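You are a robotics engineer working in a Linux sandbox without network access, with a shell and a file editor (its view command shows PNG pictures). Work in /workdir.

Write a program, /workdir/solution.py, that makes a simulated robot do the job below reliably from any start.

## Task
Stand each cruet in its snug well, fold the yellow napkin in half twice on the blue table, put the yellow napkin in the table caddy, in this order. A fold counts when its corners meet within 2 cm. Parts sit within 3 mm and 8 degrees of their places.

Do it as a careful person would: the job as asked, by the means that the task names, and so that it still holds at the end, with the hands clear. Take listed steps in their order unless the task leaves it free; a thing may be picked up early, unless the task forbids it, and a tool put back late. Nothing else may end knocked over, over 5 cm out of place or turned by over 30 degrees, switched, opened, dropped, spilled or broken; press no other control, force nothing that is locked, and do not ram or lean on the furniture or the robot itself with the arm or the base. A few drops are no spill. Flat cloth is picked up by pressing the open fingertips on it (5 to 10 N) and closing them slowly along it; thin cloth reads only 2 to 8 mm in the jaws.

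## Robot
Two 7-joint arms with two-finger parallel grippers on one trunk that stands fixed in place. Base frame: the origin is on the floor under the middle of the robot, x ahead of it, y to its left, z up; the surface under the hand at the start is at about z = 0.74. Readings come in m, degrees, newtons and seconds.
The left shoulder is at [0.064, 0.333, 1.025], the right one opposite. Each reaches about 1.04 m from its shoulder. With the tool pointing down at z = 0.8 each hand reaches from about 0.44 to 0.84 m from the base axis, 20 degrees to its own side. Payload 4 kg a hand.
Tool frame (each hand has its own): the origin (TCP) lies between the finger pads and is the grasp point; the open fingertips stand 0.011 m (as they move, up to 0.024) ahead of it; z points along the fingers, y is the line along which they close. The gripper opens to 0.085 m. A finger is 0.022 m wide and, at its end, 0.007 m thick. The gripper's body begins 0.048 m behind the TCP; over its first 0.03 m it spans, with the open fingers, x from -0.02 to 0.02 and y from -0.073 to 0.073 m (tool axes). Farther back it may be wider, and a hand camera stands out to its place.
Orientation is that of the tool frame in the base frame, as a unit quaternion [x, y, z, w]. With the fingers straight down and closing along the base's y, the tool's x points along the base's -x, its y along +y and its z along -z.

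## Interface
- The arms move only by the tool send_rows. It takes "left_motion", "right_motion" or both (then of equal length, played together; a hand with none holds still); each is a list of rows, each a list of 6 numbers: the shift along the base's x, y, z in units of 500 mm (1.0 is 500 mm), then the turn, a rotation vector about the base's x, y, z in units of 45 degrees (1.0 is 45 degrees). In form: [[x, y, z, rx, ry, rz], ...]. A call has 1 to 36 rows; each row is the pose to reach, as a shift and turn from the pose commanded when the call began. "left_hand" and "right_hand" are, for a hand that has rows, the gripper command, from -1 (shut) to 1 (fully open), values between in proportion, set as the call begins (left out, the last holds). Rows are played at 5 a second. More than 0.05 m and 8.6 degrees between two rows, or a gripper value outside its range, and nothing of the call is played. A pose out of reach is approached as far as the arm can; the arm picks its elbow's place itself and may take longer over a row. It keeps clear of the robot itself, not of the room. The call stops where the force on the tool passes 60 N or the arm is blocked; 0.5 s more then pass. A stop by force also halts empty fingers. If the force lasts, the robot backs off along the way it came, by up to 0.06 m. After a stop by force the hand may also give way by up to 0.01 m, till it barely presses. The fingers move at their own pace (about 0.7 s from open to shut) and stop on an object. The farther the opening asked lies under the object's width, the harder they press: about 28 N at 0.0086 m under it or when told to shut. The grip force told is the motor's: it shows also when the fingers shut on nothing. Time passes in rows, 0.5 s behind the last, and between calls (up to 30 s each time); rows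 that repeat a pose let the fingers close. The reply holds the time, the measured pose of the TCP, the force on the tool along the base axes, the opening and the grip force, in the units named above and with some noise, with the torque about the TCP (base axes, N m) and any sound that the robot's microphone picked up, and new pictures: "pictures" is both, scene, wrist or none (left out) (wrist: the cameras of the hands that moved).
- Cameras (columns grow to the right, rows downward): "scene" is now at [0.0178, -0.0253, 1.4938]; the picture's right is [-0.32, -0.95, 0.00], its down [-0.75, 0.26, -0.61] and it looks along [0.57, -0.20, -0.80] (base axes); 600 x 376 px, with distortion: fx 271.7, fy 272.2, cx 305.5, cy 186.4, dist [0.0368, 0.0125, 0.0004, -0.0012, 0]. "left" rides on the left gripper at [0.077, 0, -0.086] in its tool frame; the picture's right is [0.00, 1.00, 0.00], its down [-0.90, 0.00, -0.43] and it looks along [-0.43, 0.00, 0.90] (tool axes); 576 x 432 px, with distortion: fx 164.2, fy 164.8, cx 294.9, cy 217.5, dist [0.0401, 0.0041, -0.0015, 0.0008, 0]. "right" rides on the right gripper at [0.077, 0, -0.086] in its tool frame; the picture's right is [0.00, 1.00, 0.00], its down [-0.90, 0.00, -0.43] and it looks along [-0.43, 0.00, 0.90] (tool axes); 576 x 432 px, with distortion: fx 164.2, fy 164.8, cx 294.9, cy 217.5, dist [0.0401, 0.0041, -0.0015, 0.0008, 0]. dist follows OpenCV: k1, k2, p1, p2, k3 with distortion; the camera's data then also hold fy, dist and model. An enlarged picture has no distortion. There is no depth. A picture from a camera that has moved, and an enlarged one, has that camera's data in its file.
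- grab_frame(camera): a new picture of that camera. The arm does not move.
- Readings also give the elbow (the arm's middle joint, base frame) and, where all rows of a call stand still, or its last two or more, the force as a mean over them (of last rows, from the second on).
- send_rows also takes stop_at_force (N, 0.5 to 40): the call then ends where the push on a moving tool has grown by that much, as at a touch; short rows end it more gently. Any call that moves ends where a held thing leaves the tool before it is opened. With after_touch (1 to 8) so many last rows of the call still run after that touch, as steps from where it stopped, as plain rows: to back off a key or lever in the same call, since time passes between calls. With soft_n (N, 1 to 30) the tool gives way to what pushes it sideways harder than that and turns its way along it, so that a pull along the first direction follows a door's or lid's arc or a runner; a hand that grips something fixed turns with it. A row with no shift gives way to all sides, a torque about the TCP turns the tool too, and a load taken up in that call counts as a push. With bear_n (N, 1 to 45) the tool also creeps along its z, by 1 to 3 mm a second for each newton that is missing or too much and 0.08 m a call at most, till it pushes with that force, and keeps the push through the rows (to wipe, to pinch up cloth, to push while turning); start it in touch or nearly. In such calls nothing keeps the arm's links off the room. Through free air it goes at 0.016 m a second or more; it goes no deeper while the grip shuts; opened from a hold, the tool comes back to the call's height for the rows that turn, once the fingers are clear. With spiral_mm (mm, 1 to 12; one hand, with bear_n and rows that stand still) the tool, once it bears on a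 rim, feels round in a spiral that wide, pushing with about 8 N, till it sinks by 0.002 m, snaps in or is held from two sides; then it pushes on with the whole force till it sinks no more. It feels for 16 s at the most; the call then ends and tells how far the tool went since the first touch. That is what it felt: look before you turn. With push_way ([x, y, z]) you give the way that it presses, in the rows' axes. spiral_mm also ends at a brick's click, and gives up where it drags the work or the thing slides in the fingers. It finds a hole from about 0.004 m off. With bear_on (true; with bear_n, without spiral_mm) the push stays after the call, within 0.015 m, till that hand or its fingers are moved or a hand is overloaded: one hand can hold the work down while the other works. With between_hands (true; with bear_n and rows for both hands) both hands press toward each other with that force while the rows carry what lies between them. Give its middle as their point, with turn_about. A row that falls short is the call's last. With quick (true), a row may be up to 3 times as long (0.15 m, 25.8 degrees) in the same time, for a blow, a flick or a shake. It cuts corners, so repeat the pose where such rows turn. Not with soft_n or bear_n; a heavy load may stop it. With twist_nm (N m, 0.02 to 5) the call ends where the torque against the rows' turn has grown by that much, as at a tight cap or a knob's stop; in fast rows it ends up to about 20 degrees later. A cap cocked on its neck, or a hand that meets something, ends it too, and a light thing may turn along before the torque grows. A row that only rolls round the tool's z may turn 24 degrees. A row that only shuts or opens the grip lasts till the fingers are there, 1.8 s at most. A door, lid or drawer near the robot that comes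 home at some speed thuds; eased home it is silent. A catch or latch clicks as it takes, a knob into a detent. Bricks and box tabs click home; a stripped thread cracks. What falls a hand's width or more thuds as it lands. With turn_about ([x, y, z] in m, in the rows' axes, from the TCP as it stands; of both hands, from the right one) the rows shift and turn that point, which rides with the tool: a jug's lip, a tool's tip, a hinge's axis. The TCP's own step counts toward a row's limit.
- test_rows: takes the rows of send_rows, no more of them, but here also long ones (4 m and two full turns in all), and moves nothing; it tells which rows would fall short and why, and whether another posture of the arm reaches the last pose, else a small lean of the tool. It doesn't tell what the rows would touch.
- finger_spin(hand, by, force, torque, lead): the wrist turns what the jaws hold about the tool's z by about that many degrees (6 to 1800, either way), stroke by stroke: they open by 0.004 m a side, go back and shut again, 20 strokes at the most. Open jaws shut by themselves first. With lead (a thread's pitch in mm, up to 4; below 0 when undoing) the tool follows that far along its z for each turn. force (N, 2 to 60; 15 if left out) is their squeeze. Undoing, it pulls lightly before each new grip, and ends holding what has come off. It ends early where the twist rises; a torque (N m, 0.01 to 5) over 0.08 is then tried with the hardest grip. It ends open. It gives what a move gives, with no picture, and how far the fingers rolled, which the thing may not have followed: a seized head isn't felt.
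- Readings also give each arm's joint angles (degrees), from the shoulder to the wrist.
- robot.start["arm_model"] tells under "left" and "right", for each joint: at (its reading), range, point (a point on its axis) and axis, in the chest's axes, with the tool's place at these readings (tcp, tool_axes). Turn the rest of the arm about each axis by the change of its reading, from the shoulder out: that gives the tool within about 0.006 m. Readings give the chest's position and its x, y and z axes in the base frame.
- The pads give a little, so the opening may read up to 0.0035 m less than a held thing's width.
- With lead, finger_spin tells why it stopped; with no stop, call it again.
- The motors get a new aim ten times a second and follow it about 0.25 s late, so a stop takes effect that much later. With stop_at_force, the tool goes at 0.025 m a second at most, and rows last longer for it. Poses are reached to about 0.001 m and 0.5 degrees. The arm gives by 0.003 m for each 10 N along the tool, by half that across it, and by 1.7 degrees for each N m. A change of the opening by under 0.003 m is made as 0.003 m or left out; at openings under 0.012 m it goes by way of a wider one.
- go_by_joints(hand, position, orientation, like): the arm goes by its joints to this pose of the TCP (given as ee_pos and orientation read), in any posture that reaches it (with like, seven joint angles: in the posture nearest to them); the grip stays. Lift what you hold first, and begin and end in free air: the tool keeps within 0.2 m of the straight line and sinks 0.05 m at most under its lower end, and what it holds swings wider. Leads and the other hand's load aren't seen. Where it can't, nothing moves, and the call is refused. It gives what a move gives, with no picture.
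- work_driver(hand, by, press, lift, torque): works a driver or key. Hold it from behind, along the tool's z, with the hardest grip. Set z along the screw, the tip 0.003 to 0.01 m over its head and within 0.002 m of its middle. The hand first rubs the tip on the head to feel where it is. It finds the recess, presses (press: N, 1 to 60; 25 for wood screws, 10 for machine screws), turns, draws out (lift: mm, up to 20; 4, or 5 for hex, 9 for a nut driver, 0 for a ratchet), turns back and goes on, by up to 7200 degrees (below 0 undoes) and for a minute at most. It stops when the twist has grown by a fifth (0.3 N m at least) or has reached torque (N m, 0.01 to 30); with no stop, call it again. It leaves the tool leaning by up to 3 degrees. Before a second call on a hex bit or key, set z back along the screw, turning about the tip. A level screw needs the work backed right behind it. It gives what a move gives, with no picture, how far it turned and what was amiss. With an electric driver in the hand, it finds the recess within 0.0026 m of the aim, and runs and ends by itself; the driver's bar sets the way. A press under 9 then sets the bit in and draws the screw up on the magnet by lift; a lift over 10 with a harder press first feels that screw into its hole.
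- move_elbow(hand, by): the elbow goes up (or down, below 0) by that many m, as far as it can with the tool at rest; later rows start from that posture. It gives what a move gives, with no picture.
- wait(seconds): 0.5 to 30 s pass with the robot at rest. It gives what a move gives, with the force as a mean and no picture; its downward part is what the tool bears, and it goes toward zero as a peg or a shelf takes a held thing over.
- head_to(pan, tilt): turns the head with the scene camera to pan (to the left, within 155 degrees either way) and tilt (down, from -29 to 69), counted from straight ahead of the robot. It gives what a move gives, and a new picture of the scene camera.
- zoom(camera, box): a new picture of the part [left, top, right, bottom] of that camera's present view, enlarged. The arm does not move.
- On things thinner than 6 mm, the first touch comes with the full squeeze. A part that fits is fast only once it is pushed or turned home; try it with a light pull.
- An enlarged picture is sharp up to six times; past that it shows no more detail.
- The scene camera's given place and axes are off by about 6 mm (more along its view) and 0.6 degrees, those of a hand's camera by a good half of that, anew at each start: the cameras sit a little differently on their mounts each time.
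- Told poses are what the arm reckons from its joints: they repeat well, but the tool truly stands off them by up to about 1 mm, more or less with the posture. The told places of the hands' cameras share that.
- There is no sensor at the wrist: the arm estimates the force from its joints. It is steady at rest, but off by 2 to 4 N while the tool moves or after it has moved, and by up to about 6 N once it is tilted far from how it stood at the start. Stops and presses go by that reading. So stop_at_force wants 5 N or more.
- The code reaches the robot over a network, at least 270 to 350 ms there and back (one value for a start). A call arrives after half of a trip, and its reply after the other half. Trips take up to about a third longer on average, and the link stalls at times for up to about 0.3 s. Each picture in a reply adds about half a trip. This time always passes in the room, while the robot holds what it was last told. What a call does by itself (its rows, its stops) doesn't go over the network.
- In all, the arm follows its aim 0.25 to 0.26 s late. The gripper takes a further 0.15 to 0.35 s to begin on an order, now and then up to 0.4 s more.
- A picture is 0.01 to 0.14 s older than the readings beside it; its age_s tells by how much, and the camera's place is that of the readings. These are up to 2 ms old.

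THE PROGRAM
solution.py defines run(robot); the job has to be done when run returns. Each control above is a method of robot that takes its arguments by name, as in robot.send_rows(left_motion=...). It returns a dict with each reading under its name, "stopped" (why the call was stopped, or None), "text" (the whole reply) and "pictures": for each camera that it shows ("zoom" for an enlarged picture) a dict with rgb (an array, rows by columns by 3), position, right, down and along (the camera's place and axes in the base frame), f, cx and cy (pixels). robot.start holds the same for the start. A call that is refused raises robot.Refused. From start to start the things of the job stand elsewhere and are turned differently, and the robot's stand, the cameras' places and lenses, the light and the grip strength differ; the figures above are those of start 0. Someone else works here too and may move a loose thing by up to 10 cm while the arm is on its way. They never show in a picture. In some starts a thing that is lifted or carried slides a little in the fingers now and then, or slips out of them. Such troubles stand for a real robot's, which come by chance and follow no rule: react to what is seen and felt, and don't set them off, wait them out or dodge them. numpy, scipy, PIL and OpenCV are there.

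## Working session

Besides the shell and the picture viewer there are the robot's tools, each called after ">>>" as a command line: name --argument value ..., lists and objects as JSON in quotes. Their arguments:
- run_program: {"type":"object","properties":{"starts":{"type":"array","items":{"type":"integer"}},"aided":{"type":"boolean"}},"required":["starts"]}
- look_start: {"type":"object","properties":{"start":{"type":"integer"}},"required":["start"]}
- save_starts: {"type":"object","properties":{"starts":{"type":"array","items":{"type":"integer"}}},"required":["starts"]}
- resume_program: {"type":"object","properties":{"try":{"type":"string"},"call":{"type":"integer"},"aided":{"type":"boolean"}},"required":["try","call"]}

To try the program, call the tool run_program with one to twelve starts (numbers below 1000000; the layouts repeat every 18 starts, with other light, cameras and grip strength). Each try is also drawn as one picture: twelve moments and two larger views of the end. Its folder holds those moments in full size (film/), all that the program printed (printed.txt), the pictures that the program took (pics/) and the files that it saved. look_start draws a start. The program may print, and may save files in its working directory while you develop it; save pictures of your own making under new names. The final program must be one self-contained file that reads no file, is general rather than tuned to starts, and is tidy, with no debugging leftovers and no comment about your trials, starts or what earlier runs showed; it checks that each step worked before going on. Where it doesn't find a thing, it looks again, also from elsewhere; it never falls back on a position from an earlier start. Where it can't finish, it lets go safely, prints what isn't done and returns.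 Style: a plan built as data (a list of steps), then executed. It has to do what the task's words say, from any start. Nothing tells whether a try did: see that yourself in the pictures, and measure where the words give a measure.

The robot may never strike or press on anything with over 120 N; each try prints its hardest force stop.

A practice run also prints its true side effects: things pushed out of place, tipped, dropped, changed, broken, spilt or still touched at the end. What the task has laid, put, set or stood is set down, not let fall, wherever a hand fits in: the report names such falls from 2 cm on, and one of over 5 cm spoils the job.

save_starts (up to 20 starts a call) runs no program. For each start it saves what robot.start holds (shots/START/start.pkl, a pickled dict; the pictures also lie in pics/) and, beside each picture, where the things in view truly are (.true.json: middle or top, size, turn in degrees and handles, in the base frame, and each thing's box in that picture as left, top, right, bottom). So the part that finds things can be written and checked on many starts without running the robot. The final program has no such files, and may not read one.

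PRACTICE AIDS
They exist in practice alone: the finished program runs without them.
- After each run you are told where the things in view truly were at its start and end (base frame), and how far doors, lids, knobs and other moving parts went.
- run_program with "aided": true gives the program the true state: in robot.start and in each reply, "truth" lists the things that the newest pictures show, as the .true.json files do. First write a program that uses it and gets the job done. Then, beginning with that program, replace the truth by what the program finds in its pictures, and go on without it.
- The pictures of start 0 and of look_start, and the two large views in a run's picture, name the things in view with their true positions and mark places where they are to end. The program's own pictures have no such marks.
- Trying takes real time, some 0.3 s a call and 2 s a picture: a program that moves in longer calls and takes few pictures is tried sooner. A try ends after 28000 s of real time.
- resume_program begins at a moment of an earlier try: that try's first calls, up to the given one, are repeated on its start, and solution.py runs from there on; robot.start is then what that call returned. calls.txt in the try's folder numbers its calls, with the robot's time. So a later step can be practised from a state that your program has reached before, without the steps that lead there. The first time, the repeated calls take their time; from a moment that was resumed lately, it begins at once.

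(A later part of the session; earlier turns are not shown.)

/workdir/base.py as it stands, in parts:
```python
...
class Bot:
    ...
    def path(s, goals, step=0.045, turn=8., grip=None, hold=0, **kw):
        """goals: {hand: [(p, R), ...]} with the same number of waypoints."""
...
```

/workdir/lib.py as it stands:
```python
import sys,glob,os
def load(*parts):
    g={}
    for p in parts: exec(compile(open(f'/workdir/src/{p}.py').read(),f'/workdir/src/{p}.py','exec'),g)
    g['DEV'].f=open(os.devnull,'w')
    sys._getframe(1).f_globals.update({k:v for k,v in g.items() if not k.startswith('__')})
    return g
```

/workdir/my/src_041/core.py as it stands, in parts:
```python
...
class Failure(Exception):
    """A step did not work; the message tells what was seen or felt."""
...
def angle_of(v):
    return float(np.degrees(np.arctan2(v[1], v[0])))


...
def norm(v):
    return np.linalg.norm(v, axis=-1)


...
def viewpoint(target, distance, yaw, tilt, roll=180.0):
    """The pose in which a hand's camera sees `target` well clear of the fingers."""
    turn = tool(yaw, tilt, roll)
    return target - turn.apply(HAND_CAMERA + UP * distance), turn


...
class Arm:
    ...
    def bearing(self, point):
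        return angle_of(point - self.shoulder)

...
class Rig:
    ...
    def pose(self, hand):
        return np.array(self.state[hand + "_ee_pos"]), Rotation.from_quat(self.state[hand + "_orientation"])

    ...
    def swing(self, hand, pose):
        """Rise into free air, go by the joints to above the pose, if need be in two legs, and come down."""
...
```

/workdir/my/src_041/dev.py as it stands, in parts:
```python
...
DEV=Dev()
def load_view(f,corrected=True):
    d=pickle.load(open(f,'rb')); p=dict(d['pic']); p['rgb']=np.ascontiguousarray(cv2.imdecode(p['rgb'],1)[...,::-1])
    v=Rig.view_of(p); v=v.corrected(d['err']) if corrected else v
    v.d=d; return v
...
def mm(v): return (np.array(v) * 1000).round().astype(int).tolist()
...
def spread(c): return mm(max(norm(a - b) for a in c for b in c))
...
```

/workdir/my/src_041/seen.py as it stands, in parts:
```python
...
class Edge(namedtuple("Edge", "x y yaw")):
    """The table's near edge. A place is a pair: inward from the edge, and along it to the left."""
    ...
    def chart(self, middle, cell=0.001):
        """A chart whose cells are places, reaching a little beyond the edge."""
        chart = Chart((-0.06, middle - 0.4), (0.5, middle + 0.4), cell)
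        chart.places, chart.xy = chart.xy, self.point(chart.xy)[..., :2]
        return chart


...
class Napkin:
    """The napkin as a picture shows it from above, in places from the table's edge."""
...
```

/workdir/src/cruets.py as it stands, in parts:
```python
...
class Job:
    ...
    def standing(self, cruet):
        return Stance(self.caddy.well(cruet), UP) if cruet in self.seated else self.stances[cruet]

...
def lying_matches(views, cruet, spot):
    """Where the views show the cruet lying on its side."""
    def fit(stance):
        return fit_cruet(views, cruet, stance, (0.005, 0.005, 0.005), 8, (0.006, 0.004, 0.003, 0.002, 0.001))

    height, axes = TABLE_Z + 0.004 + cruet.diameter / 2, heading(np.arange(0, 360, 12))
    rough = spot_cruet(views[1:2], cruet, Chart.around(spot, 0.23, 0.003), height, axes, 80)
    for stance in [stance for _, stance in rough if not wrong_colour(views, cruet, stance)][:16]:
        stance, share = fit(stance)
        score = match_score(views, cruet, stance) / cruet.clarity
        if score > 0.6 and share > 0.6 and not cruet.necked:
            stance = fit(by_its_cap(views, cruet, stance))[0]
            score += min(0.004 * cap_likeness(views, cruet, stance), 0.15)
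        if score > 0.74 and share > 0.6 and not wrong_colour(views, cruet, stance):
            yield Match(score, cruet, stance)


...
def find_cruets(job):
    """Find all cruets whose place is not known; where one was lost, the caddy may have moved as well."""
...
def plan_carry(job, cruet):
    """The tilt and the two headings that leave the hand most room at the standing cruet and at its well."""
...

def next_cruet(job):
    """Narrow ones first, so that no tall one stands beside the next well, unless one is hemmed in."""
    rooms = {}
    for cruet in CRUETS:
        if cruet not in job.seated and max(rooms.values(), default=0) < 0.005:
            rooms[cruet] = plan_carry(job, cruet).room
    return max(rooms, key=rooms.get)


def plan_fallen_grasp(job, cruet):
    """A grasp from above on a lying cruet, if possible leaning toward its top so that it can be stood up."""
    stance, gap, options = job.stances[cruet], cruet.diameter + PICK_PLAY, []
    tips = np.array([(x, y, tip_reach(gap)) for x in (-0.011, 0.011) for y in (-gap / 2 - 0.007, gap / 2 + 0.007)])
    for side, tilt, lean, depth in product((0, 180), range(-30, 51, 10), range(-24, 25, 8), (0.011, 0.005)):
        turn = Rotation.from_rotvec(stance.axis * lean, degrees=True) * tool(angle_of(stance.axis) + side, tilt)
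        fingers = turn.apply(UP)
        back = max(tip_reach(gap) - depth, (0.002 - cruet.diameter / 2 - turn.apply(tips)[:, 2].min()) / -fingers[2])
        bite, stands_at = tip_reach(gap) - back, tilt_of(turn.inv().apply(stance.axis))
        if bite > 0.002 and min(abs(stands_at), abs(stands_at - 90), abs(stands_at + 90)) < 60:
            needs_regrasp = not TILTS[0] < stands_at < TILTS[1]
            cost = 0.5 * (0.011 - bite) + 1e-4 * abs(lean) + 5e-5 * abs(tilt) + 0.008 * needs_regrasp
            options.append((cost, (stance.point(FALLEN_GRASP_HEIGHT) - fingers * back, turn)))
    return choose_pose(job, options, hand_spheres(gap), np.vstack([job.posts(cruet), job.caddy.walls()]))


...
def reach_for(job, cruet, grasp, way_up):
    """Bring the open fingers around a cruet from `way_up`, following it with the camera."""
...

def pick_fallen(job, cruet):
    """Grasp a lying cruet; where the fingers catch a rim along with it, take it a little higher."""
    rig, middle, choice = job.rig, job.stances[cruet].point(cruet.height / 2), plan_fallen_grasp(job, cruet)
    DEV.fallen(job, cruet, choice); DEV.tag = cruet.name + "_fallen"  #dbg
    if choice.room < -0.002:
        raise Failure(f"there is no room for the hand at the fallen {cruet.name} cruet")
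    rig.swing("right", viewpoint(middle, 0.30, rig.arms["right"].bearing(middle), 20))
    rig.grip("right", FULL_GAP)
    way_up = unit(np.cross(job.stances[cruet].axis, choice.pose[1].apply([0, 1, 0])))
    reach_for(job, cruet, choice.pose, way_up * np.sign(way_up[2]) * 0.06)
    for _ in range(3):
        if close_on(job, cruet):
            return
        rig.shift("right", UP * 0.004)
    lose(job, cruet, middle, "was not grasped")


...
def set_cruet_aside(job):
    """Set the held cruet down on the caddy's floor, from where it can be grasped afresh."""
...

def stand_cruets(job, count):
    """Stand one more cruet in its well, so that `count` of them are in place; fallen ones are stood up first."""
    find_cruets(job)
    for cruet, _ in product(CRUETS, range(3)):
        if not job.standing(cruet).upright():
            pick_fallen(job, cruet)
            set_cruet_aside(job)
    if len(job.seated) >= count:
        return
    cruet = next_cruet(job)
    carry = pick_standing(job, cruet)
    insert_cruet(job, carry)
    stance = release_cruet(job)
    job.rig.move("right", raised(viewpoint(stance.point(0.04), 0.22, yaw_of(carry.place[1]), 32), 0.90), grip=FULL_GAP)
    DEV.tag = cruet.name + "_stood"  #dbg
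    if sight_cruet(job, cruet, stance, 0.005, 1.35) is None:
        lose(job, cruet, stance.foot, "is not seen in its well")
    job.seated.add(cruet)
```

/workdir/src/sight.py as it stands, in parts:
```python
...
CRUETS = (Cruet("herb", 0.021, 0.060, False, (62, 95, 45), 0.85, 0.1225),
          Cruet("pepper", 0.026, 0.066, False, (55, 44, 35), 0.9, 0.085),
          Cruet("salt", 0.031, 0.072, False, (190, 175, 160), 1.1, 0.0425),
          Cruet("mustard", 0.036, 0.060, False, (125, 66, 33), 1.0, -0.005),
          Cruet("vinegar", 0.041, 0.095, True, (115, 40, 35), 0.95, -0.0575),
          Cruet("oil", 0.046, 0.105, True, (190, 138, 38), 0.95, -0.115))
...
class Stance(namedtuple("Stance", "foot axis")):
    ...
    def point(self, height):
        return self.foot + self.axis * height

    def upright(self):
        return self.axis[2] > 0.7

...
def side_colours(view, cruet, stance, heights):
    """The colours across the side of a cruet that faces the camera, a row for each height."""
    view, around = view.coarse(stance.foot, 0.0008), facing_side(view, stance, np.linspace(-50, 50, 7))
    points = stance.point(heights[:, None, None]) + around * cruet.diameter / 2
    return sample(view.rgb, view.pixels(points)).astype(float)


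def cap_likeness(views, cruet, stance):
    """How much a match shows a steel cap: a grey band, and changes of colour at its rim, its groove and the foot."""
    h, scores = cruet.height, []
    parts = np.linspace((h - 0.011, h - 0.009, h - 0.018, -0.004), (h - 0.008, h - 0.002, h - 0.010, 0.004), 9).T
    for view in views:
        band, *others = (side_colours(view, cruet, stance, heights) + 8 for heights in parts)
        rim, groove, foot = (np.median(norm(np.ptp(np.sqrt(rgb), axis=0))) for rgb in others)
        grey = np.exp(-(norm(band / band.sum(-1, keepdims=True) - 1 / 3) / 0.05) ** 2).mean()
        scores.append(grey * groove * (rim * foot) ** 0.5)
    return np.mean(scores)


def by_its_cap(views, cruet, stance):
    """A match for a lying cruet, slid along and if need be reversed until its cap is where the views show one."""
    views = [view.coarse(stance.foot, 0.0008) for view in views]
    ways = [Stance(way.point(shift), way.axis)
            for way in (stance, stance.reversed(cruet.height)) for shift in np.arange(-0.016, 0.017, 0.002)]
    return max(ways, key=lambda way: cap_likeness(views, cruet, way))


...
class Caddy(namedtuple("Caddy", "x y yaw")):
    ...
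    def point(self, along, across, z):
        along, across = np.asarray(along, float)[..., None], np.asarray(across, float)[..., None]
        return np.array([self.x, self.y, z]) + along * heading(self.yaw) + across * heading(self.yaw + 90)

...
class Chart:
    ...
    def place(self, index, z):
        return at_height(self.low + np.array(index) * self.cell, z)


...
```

View /workdir/my/a.png

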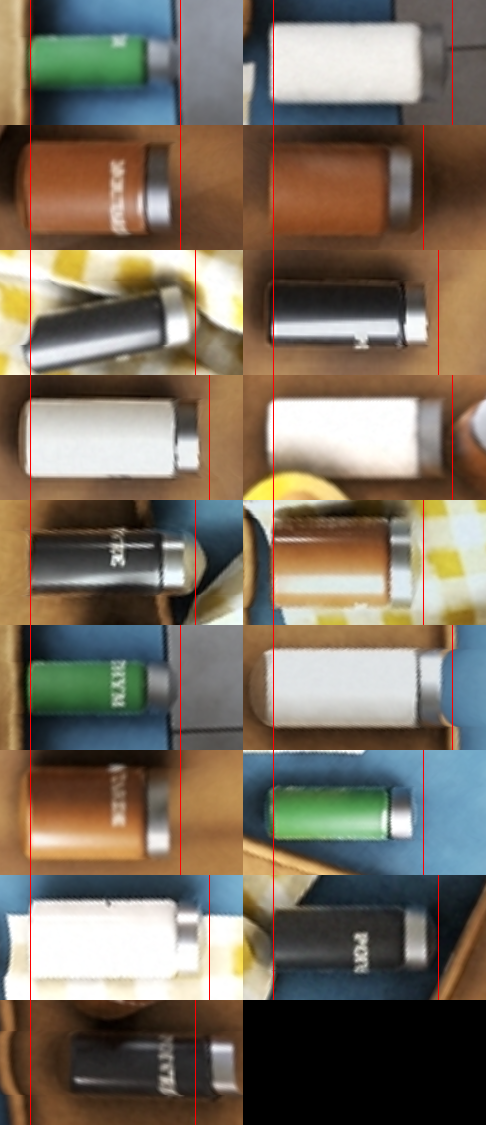

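```bash
cd /workdir && python - <<'EOF'
s=open('src/sight.py').read()
old=s[s.index('def cap_likeness('):s.index('def by_its_cap(')]
new='''def cap_likeness(views, cruet, stance):
    """How much a match shows a steel cap: an even grey band, and changes of colour at rim, groove and foot."""
    h, scores = cruet.height, []
    parts = np.linspace((h - 0.0115, h - 0.009, h - 0.018, -0.004), (h - 0.0075, h - 0.002, h - 0.010, 0.004), 9).T
    for view in views:
        colours = np.array([side_colours(view, cruet, stance, heights) + 8 for heights in parts])
        band, rim, groove, foot = np.median(norm(np.ptp(np.sqrt(colours), axis=1)), axis=1)
        grey = np.exp(-(norm(colours[0] / colours[0].sum(-1, keepdims=True) - 1 / 3) / 0.05) ** 2).mean()
        scores.append(grey * groove * (rim * foot) ** 0.5 / (1 + band))
    return np.mean(scores)


'''
s=s.replace(old,new)
open('src/sight.py','w').write(s)
s=open('src/cruets.py').read()
s=s.replace("min(0.004 * cap_likeness(views, cruet, stance), 0.15)","min(0.008 * cap_likeness(views, cruet, stance), 0.2)")
open('src/cruets.py','w').write(s)
EOF
(python t_lie6.py 0 > my/o0.txt 2>&1 & python t_lie6.py 1 > my/o1.txt 2>&1; wait); cat my/o0.txt my/o1.txt | cut -c1-300
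```

```text
033_start0 1 herb [(1.07, 177, [-1, 0, -1], 18), (1.05, 178, [-1, 0, -1], 18), (0.95, 177, [-1, 0, -1], 18)] FALSE []
033_start2 3 mustard [(1.0, 26, [3, 1, -2], 10), (1.0, 26, [3, 1, -2], 10), (1.0, 26, [3, 1, -2], 10)] FALSE []
033_start5 1 pepper [(1.04, 117, [-7, 0, 3], 35), (0.96, 115, [-4, 0, -2], 52), (0.96, 105, [-11, -2, 7], 16)] FALSE []
043_start420 4 salt [(1.3, 37, [0, 0, 0], 36), (1.3, 37, [0, 0, 0], 37), (1.3, 37, [0, 0, 0], 35)] FALSE [(0.92, -173, [61, -136, 4], 13)]
044_start431 1 pepper [(1.07, 76, [1, 1, -2], 22), (1.07, 76, [1, 1, -2], 23), (1.06, 76, [1, 1, -2], 23)] FALSE []
044_start432 1 herb [(1.19, 178, [-3, 0, -2], 25), (1.18, 178, [-3, 0, -2], 25), (1.18, 178, [-3, 0, -2], 25)] FALSE []
044_start433 3 mustard [(0.92, 89, [1, 3, 0], 16), (0.88, 90, [1, 3, -1], 16)] FALSE []
044_start434 2 salt [(0.97, 89, [1, 2, 1], 12), (0.97, 89, [1, 2, 1], 12), (0.95, 89, [1, 2, 1], 12)] FALSE []
044_start437 1 pepper [(0.78, -98, [0, -3, -6], 3)] FALSE []
033_start2 2 salt [(1.25, 176, [0, 0, -2], 25), (1.23, 176, [0, 0, -2], 25), (1.23, 176, [0, 0, -2], 25)] FALSE []
033_start2 4 mustard [(0.98, 161, [1, 1, -1], 12), (0.96, 161, [2, 1, -2], 13), (0.92, 161, [2, 1, -2], 13)] FALSE []
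043_start420 1 pepper [(1.02, 38, [1, 2, -6], 23)] FALSE [(0.95, -118, [60, -121, 2], 2), (0.94, -38, [-1, -123, 6], 3), (0.94, -108, [112, -122, 1], 7)]
044_start430 2 salt [(1.21, -149, [0, 1, 1], 41), (1.21, -149, [0, 1, 1], 41), (1.21, -149, [0, 1, 1], 40)] FALSE []
044_start431 2 mustard [(1.0, 87, [2, 1, -1], 29), (1.0, 87, [2, 1, -1], 30), (0.97, 87, [2, 1, -1], 29)] FALSE []
044_start432 2 salt [(1.27, -88, [-1, -2, -1], 36), (1.27, -88, [-1, -2, -1], 35), (1.27, -88, [-1, -2, -1], 36)] FALSE []
044_start434 1 herb [(1.25, 19, [1, 1, 1], 31), (1.25, 19, [1, 1, 1], 30), (1.19, 19, [1, 1, 1], 30)] FALSE []
044_start435 1 pepper [(0.92, 127, [0, 0, -1], 33), (0.9, 127, [0, 0, 0], 33), (0.9, 127, [0, 0, 0], 33)] FALSE []
```

```bash
cd /workdir && python - <<'EOF'
s=open('src/cruets.py').read()
old=s[s.index('def next_cruet('):s.index('def plan_fallen_grasp(')]
print(old)
new='''def next_cruet(job):
    """Narrow ones first, so that no tall one stands beside the next well, unless one is hemmed in."""
    rooms = {}
    for cruet in CRUETS:
        if cruet not in job.seated and job.stances[cruet].upright() and max(rooms.values(), default=0) < 0.005:
            rooms[cruet] = plan_carry(job, cruet).room
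    if not rooms:
        raise Failure("there is no room for the hand at a fallen cruet")
    return max(rooms, key=rooms.get)


'''
s=s.replace(old,new)
old=s[s.index('def pick_fallen('):s.index('    rig.swing("right", viewpoint(middle, 0.30, rig.arms["right"].bearing(middle), 20))')]
new='''def pick_fallen(job, cruet, grasp):
    """Grasp a lying cruet; where the fingers catch a rim along with it, take it a little higher."""
    rig, middle = job.rig, job.stances[cruet].point(cruet.height / 2)
    DEV.tag = cruet.name + "_fallen"  #dbg
'''
s=s.replace(old,new)
s=s.replace('''choice.pose[1].apply([0, 1, 0])))
    reach_for(job, cruet, choice.pose, way_up''','''grasp[1].apply([0, 1, 0])))
    reach_for(job, cruet, grasp, way_up''')
old=s[s.index('def stand_cruets('):s.index('    if len(job.seated) >= count:')]
new='''def stand_up_fallen(job):
    """Stand up those fallen cruets at which there is room for the hand; it may take more than one grasp."""
    for cruet, _ in product(CRUETS, range(3)):
        if not job.standing(cruet).upright():
            choice = plan_fallen_grasp(job, cruet)
            DEV.fallen(job, cruet, choice)  #dbg
            if choice.room > -0.002:
                pick_fallen(job, cruet, choice.pose)
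                set_cruet_aside(job)


def stand_cruets(job, count):
    """Stand one more cruet in its well, so that `count` of them are in place."""
    find_cruets(job)
    stand_up_fallen(job)
'''
s=s.replace(old,new)
open('src/cruets.py','w').write(s)
EOF
grep -n "laid\|incaddy\|R option\|R fold\|R bay\|R taken\|R hold" runs/043_start420/log.txt | cut -c1-250 | tail -20; grep -n "^41[0-9] \|^42[0-9] " runs/043_start420/log.txt | cut -c1-200; ls runs/043_start420/*incaddy* runs/043_start420/*laid*
```

```text
def next_cruet(job):
    """Narrow ones first, so that no tall one stands beside the next well, unless one is hemmed in."""
    rooms = {}
    for cruet in CRUETS:
        if cruet not in job.seated and max(rooms.values(), default=0) < 0.005:
            rooms[cruet] = plan_carry(job, cruet).room
    return max(rooms, key=rooms.get)



540:R taken [0.0019, 0.0019] [[-19, -231], [-29, -396]] true [[312, -206, 1], [310, -215, 2], [-13, -233, 26], [-12, -240, 22]]
542:R hold [0.0019, 0.0019]
544:R hold [0.0019, 0.0019]
548:R hold [0.0019, 0.0019]
552:R hold [0.0019, 0.0019]
553:373 zoom scene f2HHHlaid
554:R laid [[49, -215, 2], [51, -226, 1], [52, -220, 31], [52, -227, 27]]
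561:R fold [180, 177] c1-c0 [2, -10, 0] c2-c3 [1, 5, 1] c3-c0 [-5, -7, 1] spread 10
590:R taken [0.0031] [[-27, -151], [-30, -316]] true [[-16, -151, 28], [-14, -163, 23], [-20, -152, 34], [-22, -158, 29]]
592:R hold [0.0031]
594:R hold [0.0031]
596:R hold [0.0031]
599:R option (13, 0, 0, 20, 0.1, 0)
601:R hold [0.0031]
605:R hold [0.0031]
606:411 zoom scene overlaid
607:R laid [[173, 145, 35], [182, 144, 30], [183, 155, 55], [180, 150, 51]]
613:417 zoom right incaddy
615:R fold [178, 171] c1-c0 [7, -10, -6] c2-c3 [3, 5, 5] c3-c0 [-2, -1, 16] spread 31
616:R bay [-80, -83] [92, 79]
604:410 send_rows t 1052.2 {} left [0.6265, 0.1262, 0.7806] F [-1.2, -1.1, 6.6] gap 0.0031 q [17, 48, -18, 108, 109, 30, -30] 
606:411 zoom scene overlaid
608:412 send_rows t 1054.3 {'left_hand': -0.48235294117647065} left [0.6252, 0.1267, 0.779] F [-0.4, -1.3, 2.8] gap 0.0223 q [17, 48, -18, 108, 108, 30, -29] 
609:413 send_rows t 1056.0 {} left [0.6018, 0.1255, 0.7992] F [0.6, -1.5, 1.7] gap 0.0223 q [18, 45, -18, 112, 106, 31, -29] 
610:414 send_rows t 1057.6 {} left [0.6015, 0.1262, 0.9306] F [-1.5, -1.8, 2.6] gap 0.0223 q [13, 30, -25, 106, 69, 33, 10] 
611:415 go_by_joints t 1064.2 {'hand': 'left'} left [0.3201, 0.4203, 1.1002] F [-0.4, -1.9, 2.0] gap 0.0223 q [-112, 16, -110, 100, 15, 86, -19] 
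612:416 go_by_joints t 1070.1 {'hand': 'right'} right [0.5189, 0.1007, 1.0138] F [0.0, -0.4, -0.1] gap 0.0849 q [36, 44, -28, 53, 28, 81, -59] 
613:417 zoom right incaddy
617:418 go_by_joints t 1077.7 {'hand': 'right'} right [0.3297, -0.7203, 1.08] F [0.6, -0.7, -1.1] gap 0.0853 q [-75, 26, -33, 71, 14, 87, -6] 
runs/043_start420/n417_incaddy.jpg
runs/043_start420/v333_f1HHHlaid.pkl
runs/043_start420/v373_f2HHHlaid.pkl
runs/043_start420/v411_overlaid.pkl
runs/043_start420/v417_incaddy.pkl
```

```bash
cd /workdir && python - <<'EOF'
import sys; sys.path.insert(0,'/workdir')
from lib import *
g=load('core','dev','sight','seen','cruets')
ims=[]
for f in ['v411_overlaid','v417_incaddy']:
    v=load_view('/workdir/runs/043_start420/'+f+'.pkl'); ims.append(cv2.resize(v.rgb,(900,int(900*v.rgb.shape[0]/v.rgb.shape[1]))))
    print([t['own_corners'] for t in v.d['truth'] if t['name']=='yellow napkin'])
h=max(len(i) for i in ims)
cv2.imwrite('/workdir/my/a.png',np.hstack([np.pad(i,((0,h-len(i)),(0,0),(0,0))) for i in ims])[...,::-1])
EOF
for f in runs/04[03]*/log.txt runs/038*/log.txt; do grep -q "R bay" $f && echo $(echo $f | cut -c6-17) $(grep "R option" $f | tail -1 | cut -c10-) $(grep "R laid" $f | tail -1| cut -c8-) $(grep "R fold" $f | tail -1 | cut -c8-18) $(grep "R fold" $f | tail -1 | sed 's/.*spread//'); done
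```

```text
[[[0.614, 0.148, 0.775], [0.623, 0.147, 0.77], [0.624, 0.158, 0.795], [0.621, 0.153, 0.791]]]
[[[0.609, 0.16, 0.756], [0.616, 0.15, 0.75], [0.61, 0.164, 0.777], [0.607, 0.159, 0.772]]]
040_start396 (-1, 0, 0, 20, 0.117, 0) [[75, 119, 48], [75, 113, 42], [78, 114, 55], [72, 116, 50]] [177, 173] 7
040_start397 (1, 0, 0, 20, 0.044, 0) [[180, 91, 49], [182, 84, 42], [176, 86, 55], [175, 84, 53]] [184, 180] 7
040_start398 (2, 0, 0, 20, 0.117, 0) [[116, 25, 48], [118, 19, 42], [113, 25, 56], [111, 21, 53]] [175, 174] 9
040_start400 (-4, 0, 0, 20, 0.117, 0) [[127, 160, 49], [127, 151, 43], [128, 159, 55], [123, 155, 51]] [177, 176] 11
040_start401 (2, 0, 0, 20, 0.117, 0) [[145, 27, 50], [149, 23, 41], [143, 22, 54], [143, 22, 51]] [178, 176] 9
040_start402 (3, 0, 0, 20, 0.1, 0) [[142, 146, 52], [151, 148, 40], [146, 145, 56], [147, 136, 45]] [182, 177] 16
040_start403 (9, 0, 0, 20, 0.044, 0) [[184, 97, 52], [188, 92, 44], [190, 88, 57], [185, 89, 53]] [177, 176] 9
040_start404 (1, 0, 0, 20, 0.117, 0) [[121, 133, 49], [121, 123, 42], [120, 132, 56], [115, 125, 52]] [177, 175] 12
040_start405 (-2, 0, 0, 20, 0.117, 0) [[128, 159, 50], [128, 147, 42], [127, 158, 56], [121, 152, 55]] [177, 176] 11
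040_start406 (-3, 0, 0, 20, 0.117, 0) [[82, 81, 45], [80, 71, 42], [83, 75, 53], [74, 71, 49]] [176, 174] 9
040_start408 (-1, 0, 0, 20, 0.117, 0) [[71, 51, 46], [70, 43, 42], [69, 51, 54], [64, 42, 50]] [239, 195] 9
040_start413 (3, 0, 0, 20, 0.117, 0) [[114, 27, 50], [116, 23, 44], [112, 26, 55], [111, 22, 52]] [176, 174] 9
043_start418 (-2, 0, 0, 20, 0.117, 0) [[127, 158, 50], [130, 153, 43], [122, 155, 58], [122, 151, 53]] [179, 175] 8
043_start419 (4, 0, 0, 20, 0.117, 0) [[133, 38, 49], [136, 33, 41], [130, 31, 53], [131, 31, 49]] [175, 174] 7
043_start420 (13, 0, 0, 20, 0.1, 0) [[173, 145, 35], [182, 144, 30], [183, 155, 55], [180, 150, 51]] [178, 171] 31
043_start422 (1, 0, 0, 20, 0.117, 0) [[117, 126, 49], [116, 117, 43], [116, 126, 54], [112, 120, 51]] [176, 174] 11
043_start423 (-1, 0, 0, 20, 0.117, 0) [[125, 162, 50], [126, 152, 42], [126, 162, 54], [122, 160, 55]] [197, 175] 12
043_start424 (-6, 0, 0, 20, 0.117, 0) [[82, 76, 48], [80, 67, 42], [83, 74, 51], [77, 72, 51]] [175, 175] 10
043_start425 (3, 0, 0, 20, 0.1, 0) [[156, 68, 47], [157, 60, 40], [156, 62, 56], [151, 58, 49]] [177, 175] 8
043_start426 (-1, 0, 0, 20, 0.117, 0) [[66, 69, 46], [65, 61, 43], [62, 64, 53], [60, 59, 49]] [233, 201] 7
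043_start427 (5, 0, 0, 20, 0.1, 0) [[166, 168, 47], [167, 162, 42], [165, 164, 51], [163, 162, 49]] [214, 195] 8
043_start428 (-9, 0, 0, 20, 0.117, 0) [[143, 95, 50], [141, 85, 44], [146, 97, 55], [141, 93, 52]] [176, 175] 13
043_start429 (82, 0, 0, 20, 0.044, np.float64(0.0)) [[122, 19, 49], [130, 19, 42], [125, 15, 54], [129, 13, 51]] [177, 170] 9
038_start378 (-1, 0, 0, 20, 0.117, 0) [[63, 110, 50], [65, 103, 43], [62, 107, 56], [60, 106, 51]] [175, 175] 7
038_start380 (2, 0, 0, 20, 0.117, 0) [[100, 28, 48], [100, 21, 44], [99, 22, 57], [96, 14, 53]] [175, 174] 10
038_start383 (2, 0, 0, 20, 0.117, 0) [[135, 34, 50], [135, 23, 44], [135, 32, 57], [131, 28, 54]] [175, 175] 9
038_start386 (1, 0, 0, 20, 0.117, 0) [[111, 106, 49], [106, 112, 33], [117, 95, 36], [110, 122, 51]] [187, 186] 35
038_start387 (-2, 0, 0, 20, 0.117, 0) [[122, 158, 46], [122, 149, 40], [120, 156, 55], [114, 152, 51]] [177, 176] 11
038_start389 (4, 0, 0, 20, 0.1, 0) [[146, 58, 48], [146, 50, 43], [145, 53, 55], [141, 49, 50]] [176, 173] 7
038_start392 (-9, 0, 0, 20, 0.117, 0) [[148, 113, 48], [147, 104, 43], [147, 111, 52], [143, 107, 50]] [176, 173] 9
038_start395 (3, 0, 0, 20, 0.117, 0) [[116, 37, 48], [122, 37, 39], [269, -114, 8], [123, 32, 54]] [188, 179] 234
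```

View /workdir/my/a.png

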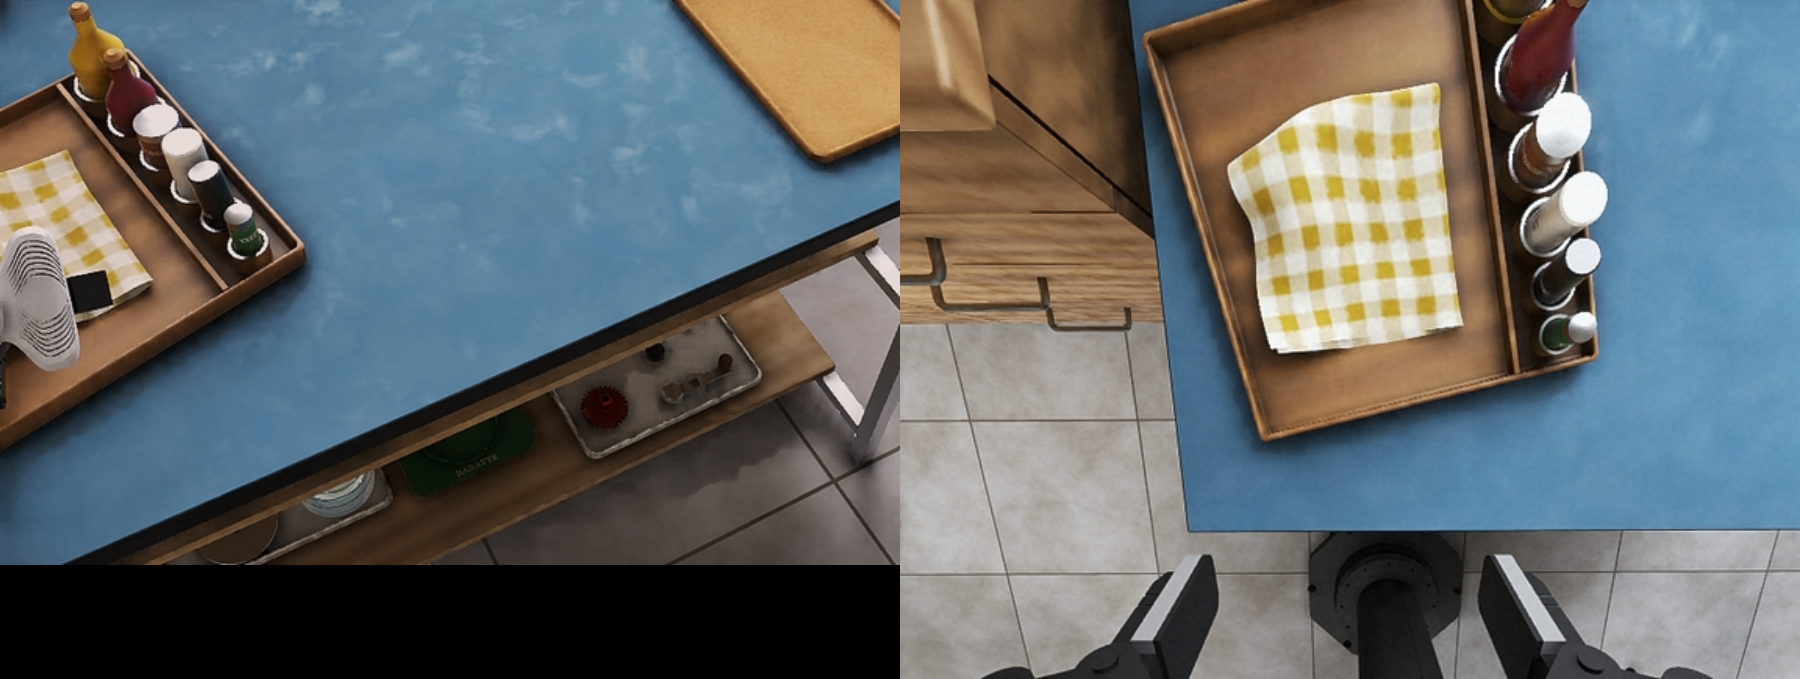

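```bash
cd /workdir && cat > t_wave.py <<'EOF'
from lib import *
g=load('core','dev','sight','seen','cruets','cloth')
ims=[]
for f in sorted(glob.glob('runs/03[4-9]*/v*incaddy.pkl')+glob.glob('runs/04*/v*incaddy.pkl')):
    v=load_view(f); T={t['name']:t for t in v.d['truth'] or []}
    if 'yellow napkin' not in T: continue
    c=np.array(T['yellow napkin']['own_corners']); m=T['yellow napkin']['centre']
    edge=Edge(m[0]-0.2,0,0)
    try: n=Napkin(v,edge,m[1],0.014)
    except Failure: print(f,'none'); continue
    out=[]
    for mask in (n.white,n.mask):
        P=np.float32(n.chart.places[mask]); hull=cv2.convexHull(P); rect=cv2.minAreaRect(hull); box=cv2.boxPoints(rect)
        box=box[np.argsort([angle_of(b-rect[0])%360 for b in box])]
        out+=[mm(sorted(rect[1])),mm([norm(P-b).min() for b in box])]
    print(f[5:18],out,spread(c),mm([c[:,2].max()-0.747]))
    im=n.rgb.copy(); im[n.white]=(255,0,255); ims.append(cv2.resize(im[::-1,::-1][160:440,260:540],(200,200)))
while len(ims)%9: ims.append(ims[0]*0)
cv2.imwrite('my/a.png',np.vstack([np.hstack(ims[i:i+9]) for i in range(0,len(ims),9)])[...,::-1])
EOF
python t_wave.py | head -90
```

```text
034_start4/v4 [[167, 172], [4, 15, 7, 5], [170, 176], [10, 16, 6, 4]] 23 [18]
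035_start1/v2 [[171, 174], [10, 7, 8, 5], [199, 277], [47, 55, 1, 6]] 11 [3]
035_start13/v [[172, 172], [4, 17, 1, 5], [175, 176], [3, 13, 6, 4]] 13 [3]
035_start16/v [[172, 175], [3, 14, 7, 4], [177, 179], [4, 15, 11, 6]] 14 [6]
035_start219/ [[172, 175], [4, 16, 2, 6], [176, 178], [4, 14, 7, 5]] 11 [3]
035_start224/ [[174, 177], [3, 17, 1, 7], [183, 200], [3, 31, 8, 17]] 23 [4]
035_start29/v [[171, 173], [4, 15, 7, 5], [176, 176], [2, 13, 10, 5]] 14 [5]
035_start3/v2 [[171, 183], [2, 15, 11, 7], [175, 185], [3, 15, 13, 9]] 19 [8]
035_start31/v [[170, 172], [3, 12, 2, 4], [174, 175], [3, 11, 6, 4]] 13 [4]
035_start4/v2 [[171, 172], [2, 10, 1, 6], [172, 177], [3, 11, 2, 4]] 9 [3]
035_start7/v2 [[179, 182], [3, 10, 25, 3], [188, 220], [40, 14, 12, 9]] 16 [4]
036_start327/ [[172, 174], [1, 12, 2, 4], [176, 178], [2, 11, 5, 6]] 10 [5]
036_start332/ [[169, 173], [1, 14, 1, 4], [174, 178], [4, 13, 4, 5]] 13 [3]
036_start339/ [[169, 172], [15, 3, 7, 3], [171, 179], [20, 5, 3, 5]] 11 [7]
036_start345/ [[173, 173], [1, 6, 11, 5], [176, 189], [2, 7, 7, 12]] 12 [4]
036_start346/ [[169, 176], [6, 12, 13, 4], [173, 187], [4, 15, 9, 11]] 14 [11]
036_start350/ [[171, 175], [1, 14, 11, 7], [176, 177], [3, 14, 12, 6]] 16 [2]
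036_start357/ [[168, 172], [18, 4, 6, 5], [172, 179], [15, 6, 5, 4]] 11 [5]
036_start363/ [[171, 176], [9, 16, 11, 7], [175, 181], [14, 11, 13, 6]] 33 [25]
036_start368/ [[171, 173], [5, 15, 8, 5], [174, 177], [2, 12, 12, 6]] 20 [3]
036_start375/ [[165, 173], [5, 16, 16, 10], [171, 178], [3, 21, 14, 12]] 40 [4]
037_start327/ [[170, 181], [2, 12, 4, 8], [174, 182], [2, 13, 4, 8]] 12 [3]
037_start328/ [[171, 177], [3, 14, 0, 6], [177, 179], [4, 15, 2, 6]] 10 [4]
037_start332/ [[171, 171], [2, 13, 1, 4], [178, 179], [4, 16, 6, 7]] 12 [1]
037_start339/ [[166, 172], [6, 5, 11, 16], [176, 182], [3, 8, 4, 13]] 11 [3]
038_start378/ [[169, 171], [2, 11, 1, 4], [175, 176], [4, 13, 3, 5]] 7 [6]
038_start380/ [[172, 173], [3, 11, 1, 7], [174, 175], [2, 11, 3, 6]] 10 [4]
038_start383/ [[171, 174], [2, 14, 4, 6], [175, 175], [3, 13, 5, 4]] 9 [4]
038_start386/ [[182, 187], [19, 34, 24, 5], [186, 187], [16, 34, 29, 7]] 35 [17]
038_start387/ [[173, 175], [2, 20, 1, 6], [176, 177], [3, 15, 3, 6]] 11 [5]
038_start389/ [[171, 174], [2, 12, 2, 10], [173, 175], [3, 10, 3, 8]] 7 [4]
038_start392/ [[169, 175], [4, 15, 1, 8], [173, 176], [3, 11, 2, 5]] 9 [5]
038_start395/ [[177, 185], [12, 4, 25, 23], [179, 188], [13, 1, 19, 21]] 234 [12]
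040_start396/ [[172, 172], [4, 18, 2, 4], [173, 177], [5, 14, 2, 3]] 7 [5]
040_start397/ [[172, 175], [10, 9, 3, 5], [180, 184], [2, 10, 8, 13]] 7 [4]
040_start398/ [[171, 173], [1, 16, 1, 4], [174, 176], [3, 13, 2, 4]] 9 [4]
040_start400/ [[172, 173], [4, 17, 1, 5], [176, 177], [4, 14, 5, 4]] 11 [4]
040_start401/ [[171, 175], [2, 10, 1, 5], [176, 177], [3, 13, 3, 6]] 9 [4]
040_start402/ [[172, 179], [0, 11, 3, 8], [177, 181], [3, 11, 4, 7]] 16 [3]
040_start403/ [[173, 174], [5, 5, 1, 6], [176, 177], [2, 8, 3, 5]] 9 [5]
040_start404/ [[173, 173], [3, 12, 2, 4], [176, 177], [4, 13, 4, 4]] 12 [4]
040_start405/ [[172, 173], [3, 15, 1, 5], [176, 177], [3, 12, 3, 6]] 11 [4]
040_start406/ [[170, 176], [5, 12, 1, 7], [173, 176], [3, 12, 2, 6]] 9 [6]
040_start408/ [[190, 235], [2, 29, 0, 63], [196, 238], [3, 32, 3, 60]] 9 [4]
040_start413/ [[169, 175], [2, 9, 0, 5], [174, 176], [2, 10, 3, 4]] 9 [3]
043_start418/ [[167, 179], [3, 15, 1, 7], [176, 179], [3, 14, 3, 5]] 8 [4]
043_start419/ [[168, 172], [2, 9, 1, 7], [175, 175], [3, 11, 3, 6]] 7 [4]
043_start420/ [[166, 177], [25, 13, 3, 5], [170, 178], [26, 13, 4, 5]] 31 [30]
043_start422/ [[172, 173], [3, 14, 3, 7], [174, 176], [4, 12, 4, 6]] 11 [3]
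043_start423/ [[169, 174], [10, 19, 2, 2], [177, 196], [3, 11, 9, 19]] 12 [4]
043_start424/ [[171, 172], [4, 15, 1, 3], [175, 175], [4, 13, 3, 4]] 10 [4]
043_start425/ [[173, 174], [3, 11, 1, 6], [176, 177], [3, 13, 2, 7]] 8 [4]
043_start426/ [[171, 171], [3, 11, 1, 5], [200, 234], [4, 35, 4, 58]] 7 [4]
043_start427/ [[175, 185], [5, 7, 19, 5], [195, 215], [29, 16, 11, 6]] 8 [4]
043_start428/ [[172, 173], [4, 17, 4, 3], [175, 176], [3, 15, 7, 5]] 13 [4]
043_start429/ [[166, 171], [8, 1, 7, 1], [170, 177], [4, 4, 10, 3]] 9 [5]
```

View /workdir/my/a.png

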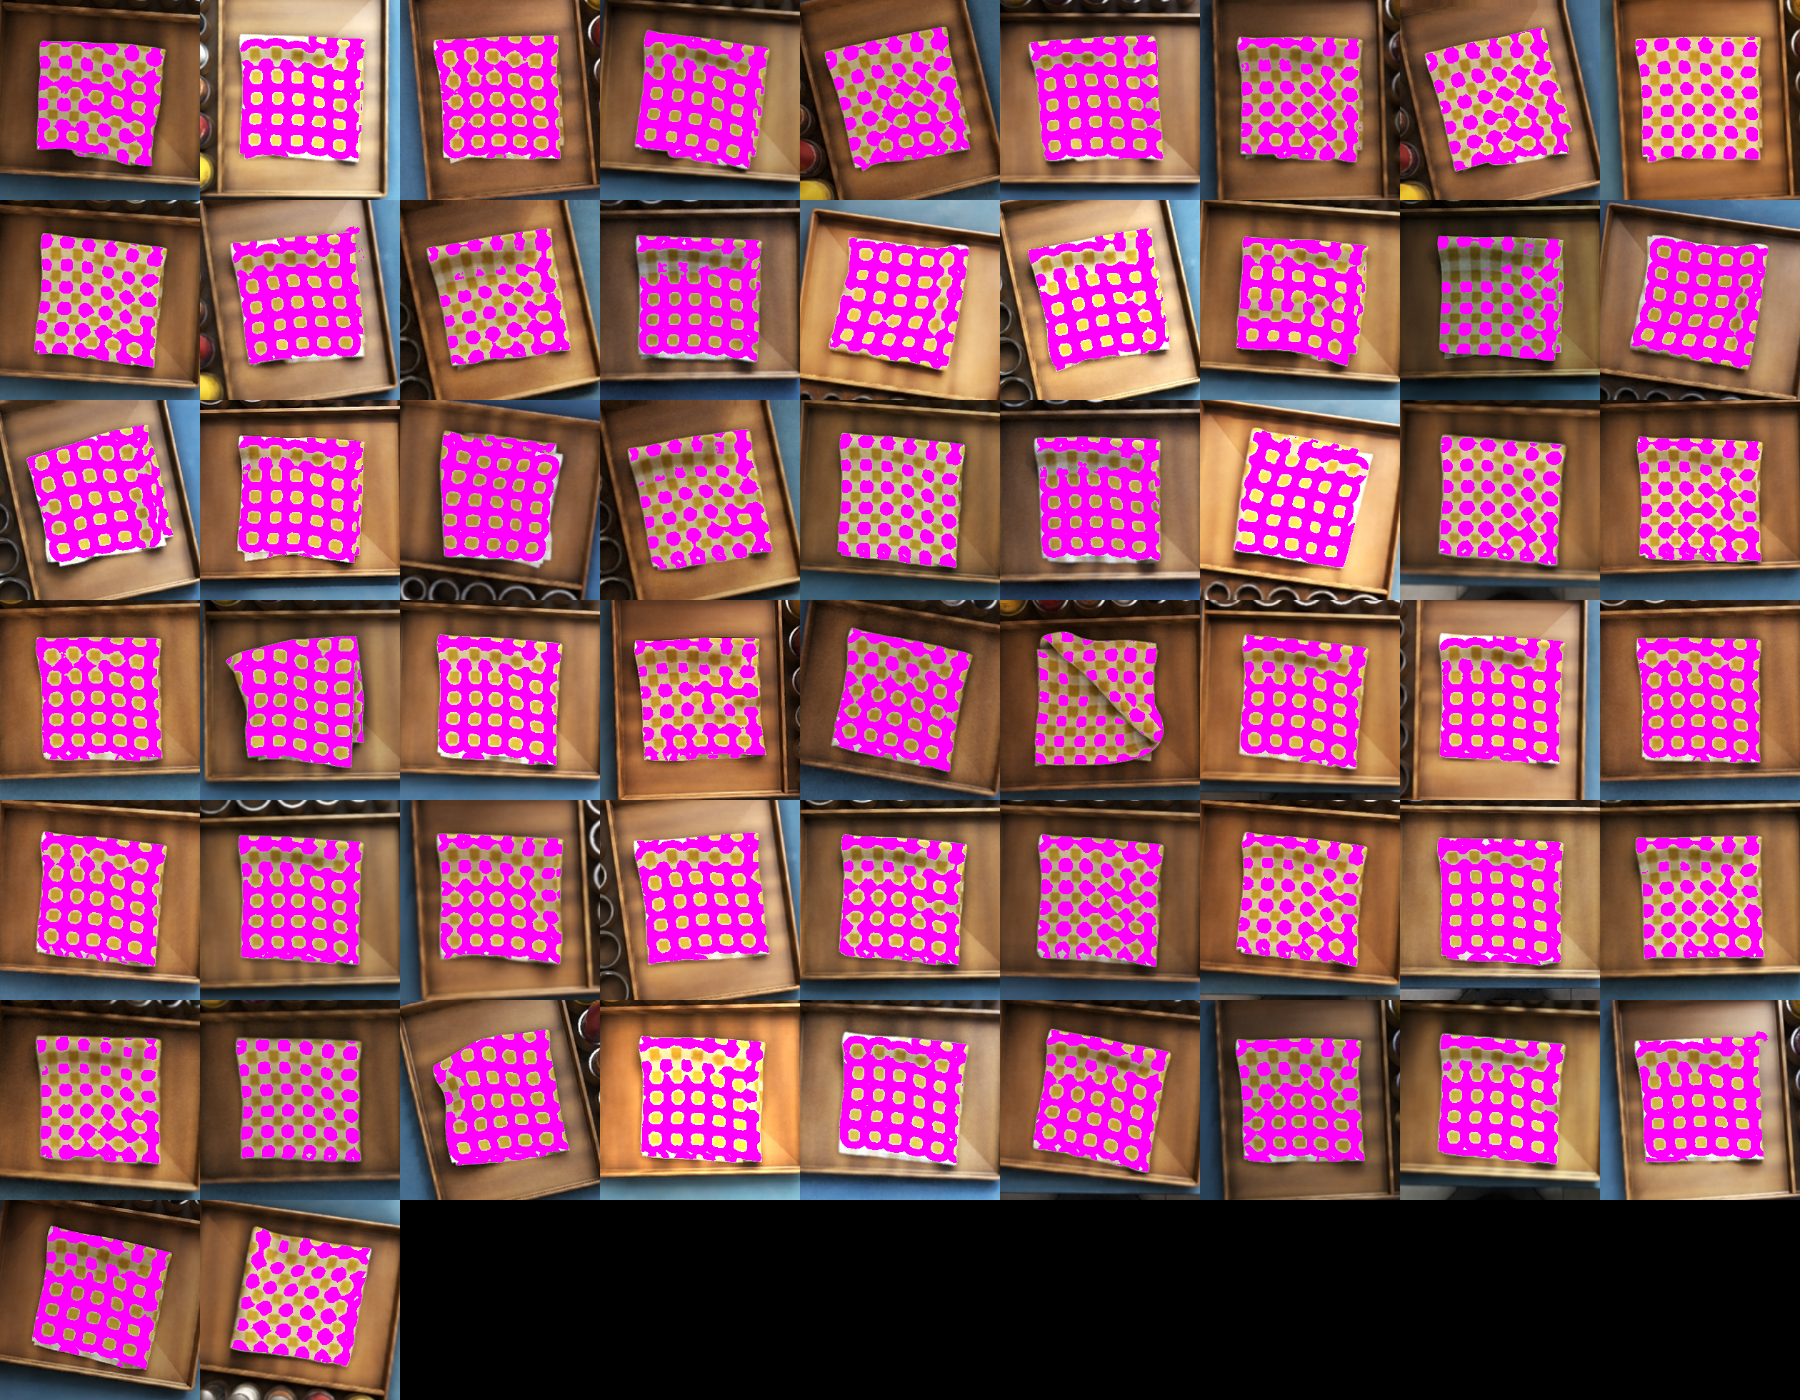

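```bash
cd /workdir && grep "R lane\|^calibrated\|R caddy\|^track" runs/043_start420/log.txt | tail -5 | cut -c1-220; grep "^calibrated" runs/043_start420/log.txt; tail -6 runs/043_start420/calls.txt | cut -c1-200; cat src/x16.py src/x15.py; grep "R lane\|^calibrated" runs/038_start386/log.txt | cut -c1-220; tail -5 runs/038_start386/calls.txt | cut -c1-160; grep "R fold\|R taken\|R laid\|R hold" runs/038_start386/log.txt | tail -12
```

```text
track False [-0.0001 -0.0001  0.0934] 1.0
R lane Edge(x=np.float64(0.44023348458671324), y=np.float64(0.003841800791954583), yaw=np.float64(-0.1291064324824529)) -0.5301212719724304 -0.11112127197243005 -0.3161212719724301
R caddy [ 0.002 -0.002  0.   ] 1.25
R caddy [0.    0.002 0.   ] 0.85
R caddy [-0.002  0.     0.   ] 1.18
calibrated Caddy(x=np.float64(0.659601594394201), y=np.float64(0.038595020314741955), yaw=np.float64(182.48673733697305)) [ 0.3219  0.1362 -8.9976  2.5331 -0.9609 -0.3689] 0.9972222222222222
413 1056.0 s send_rows
414 1057.6 s send_rows
415 1064.2 s go_by_joints
416 1070.1 s go_by_joints
417 1070.5 s zoom
418 1077.7 s go_by_joints


def fake_seated(job):
    job.stances = {c: None for c in CRUETS}; job.seated = set(CRUETS)
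def build_plan():
    return [Step("table", find_table, (), 2), Step("wells", measure_wells, (), 3), Step("fake", fake_seated, (), 1),
        Step("find the napkin", find_napkin, (), 3), Step("spread", spread_napkin, (0.019,), 1)]
_v = start_no() // 18 % 4
def draw_near(job, napkin):
    c = napkin.near_corners()[0]; along = c[1] - 0.07; x = napkin.near_side(along) + 0.014; y = job.lane + SIDE / 2 - 0.07
    if _v == 0: way = [(x, along), (x, y), (0.055, y)]
    if _v == 1: way = [(x, along), (x + 0.03, (y + along) / 2), (x + 0.02, y), (0.055, y)]
    if _v == 2: way = [(x, along), (0.055, along), (0.055, y)]
    if _v == 3:
        along = c[1] - 0.13; x = napkin.near_side(along) + 0.014; y = job.lane + SIDE / 2 - 0.13
        way = [(x, along), (x, y), (0.04, y)]
    drag(job, {"right": way})
_v = start_no() // 18 % 3
FIRST_FOLD = FIRST_FOLD._replace(skew=(2, 4, 2)[_v], allowance=(-0.008, (0.007, 0.007, 0.004)[_v]))
SECOND_FOLD.grasp.hands["left"] = ((-0.024, -35, 248), (-0.03, -35, 248), (-0.03, -35, 238))[_v]
CORNER_GRASP.hands["left"] = (-0.042, -18, (270, 259, 259)[_v])
calibrated Caddy(x=np.float64(0.6629346818490188), y=np.float64(0.056982166302351006), yaw=np.float64(270.8953954191418)) [ 1.1601  3.0645  0.1668 -6.1836  4.4303 -4.1298] 0.9444444444444444
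R lane Edge(x=np.float64(0.44141603847485256), y=np.float64(0.005449582452063495), yaw=np.float64(-0.2111991131915193)) -0.503862487995097 -0.10186248799509667 -0.30286248799509685
320 843.0 s send_rows
321 849.6 s go_by_joints
322 855.3 s go_by_joints
323 855.7 s zoom
324 862.7 s go_by_joints
R hold [0.0028, 0.002]
R hold [0.0028, 0.002]
R laid [[44, -217, 1], [48, -199, 1], [57, -233, 14], [53, -207, 26]]
R fold [193, 189] c1-c0 [4, 17, 0] c2-c3 [9, -30, 3] c3-c0 [3, 14, 0] spread 34
R taken [0.0036] [[-32, -159], [6, -321]] true [[-23, -181, 29], [-21, -164, 26], [-14, -195, 22], [-23, -166, 28]]
R hold [0.0031]
R hold [0.0031]
R hold [0.0031]
R hold [0.0031]
R hold [0.0036]
R laid [[111, 106, 49], [106, 112, 33], [117, 95, 36], [110, 122, 51]]
R fold [187, 186] c1-c0 [7, 2, -14] c2-c3 [9, -32, -10] c3-c0 [5, 13, 3] spread 35
```

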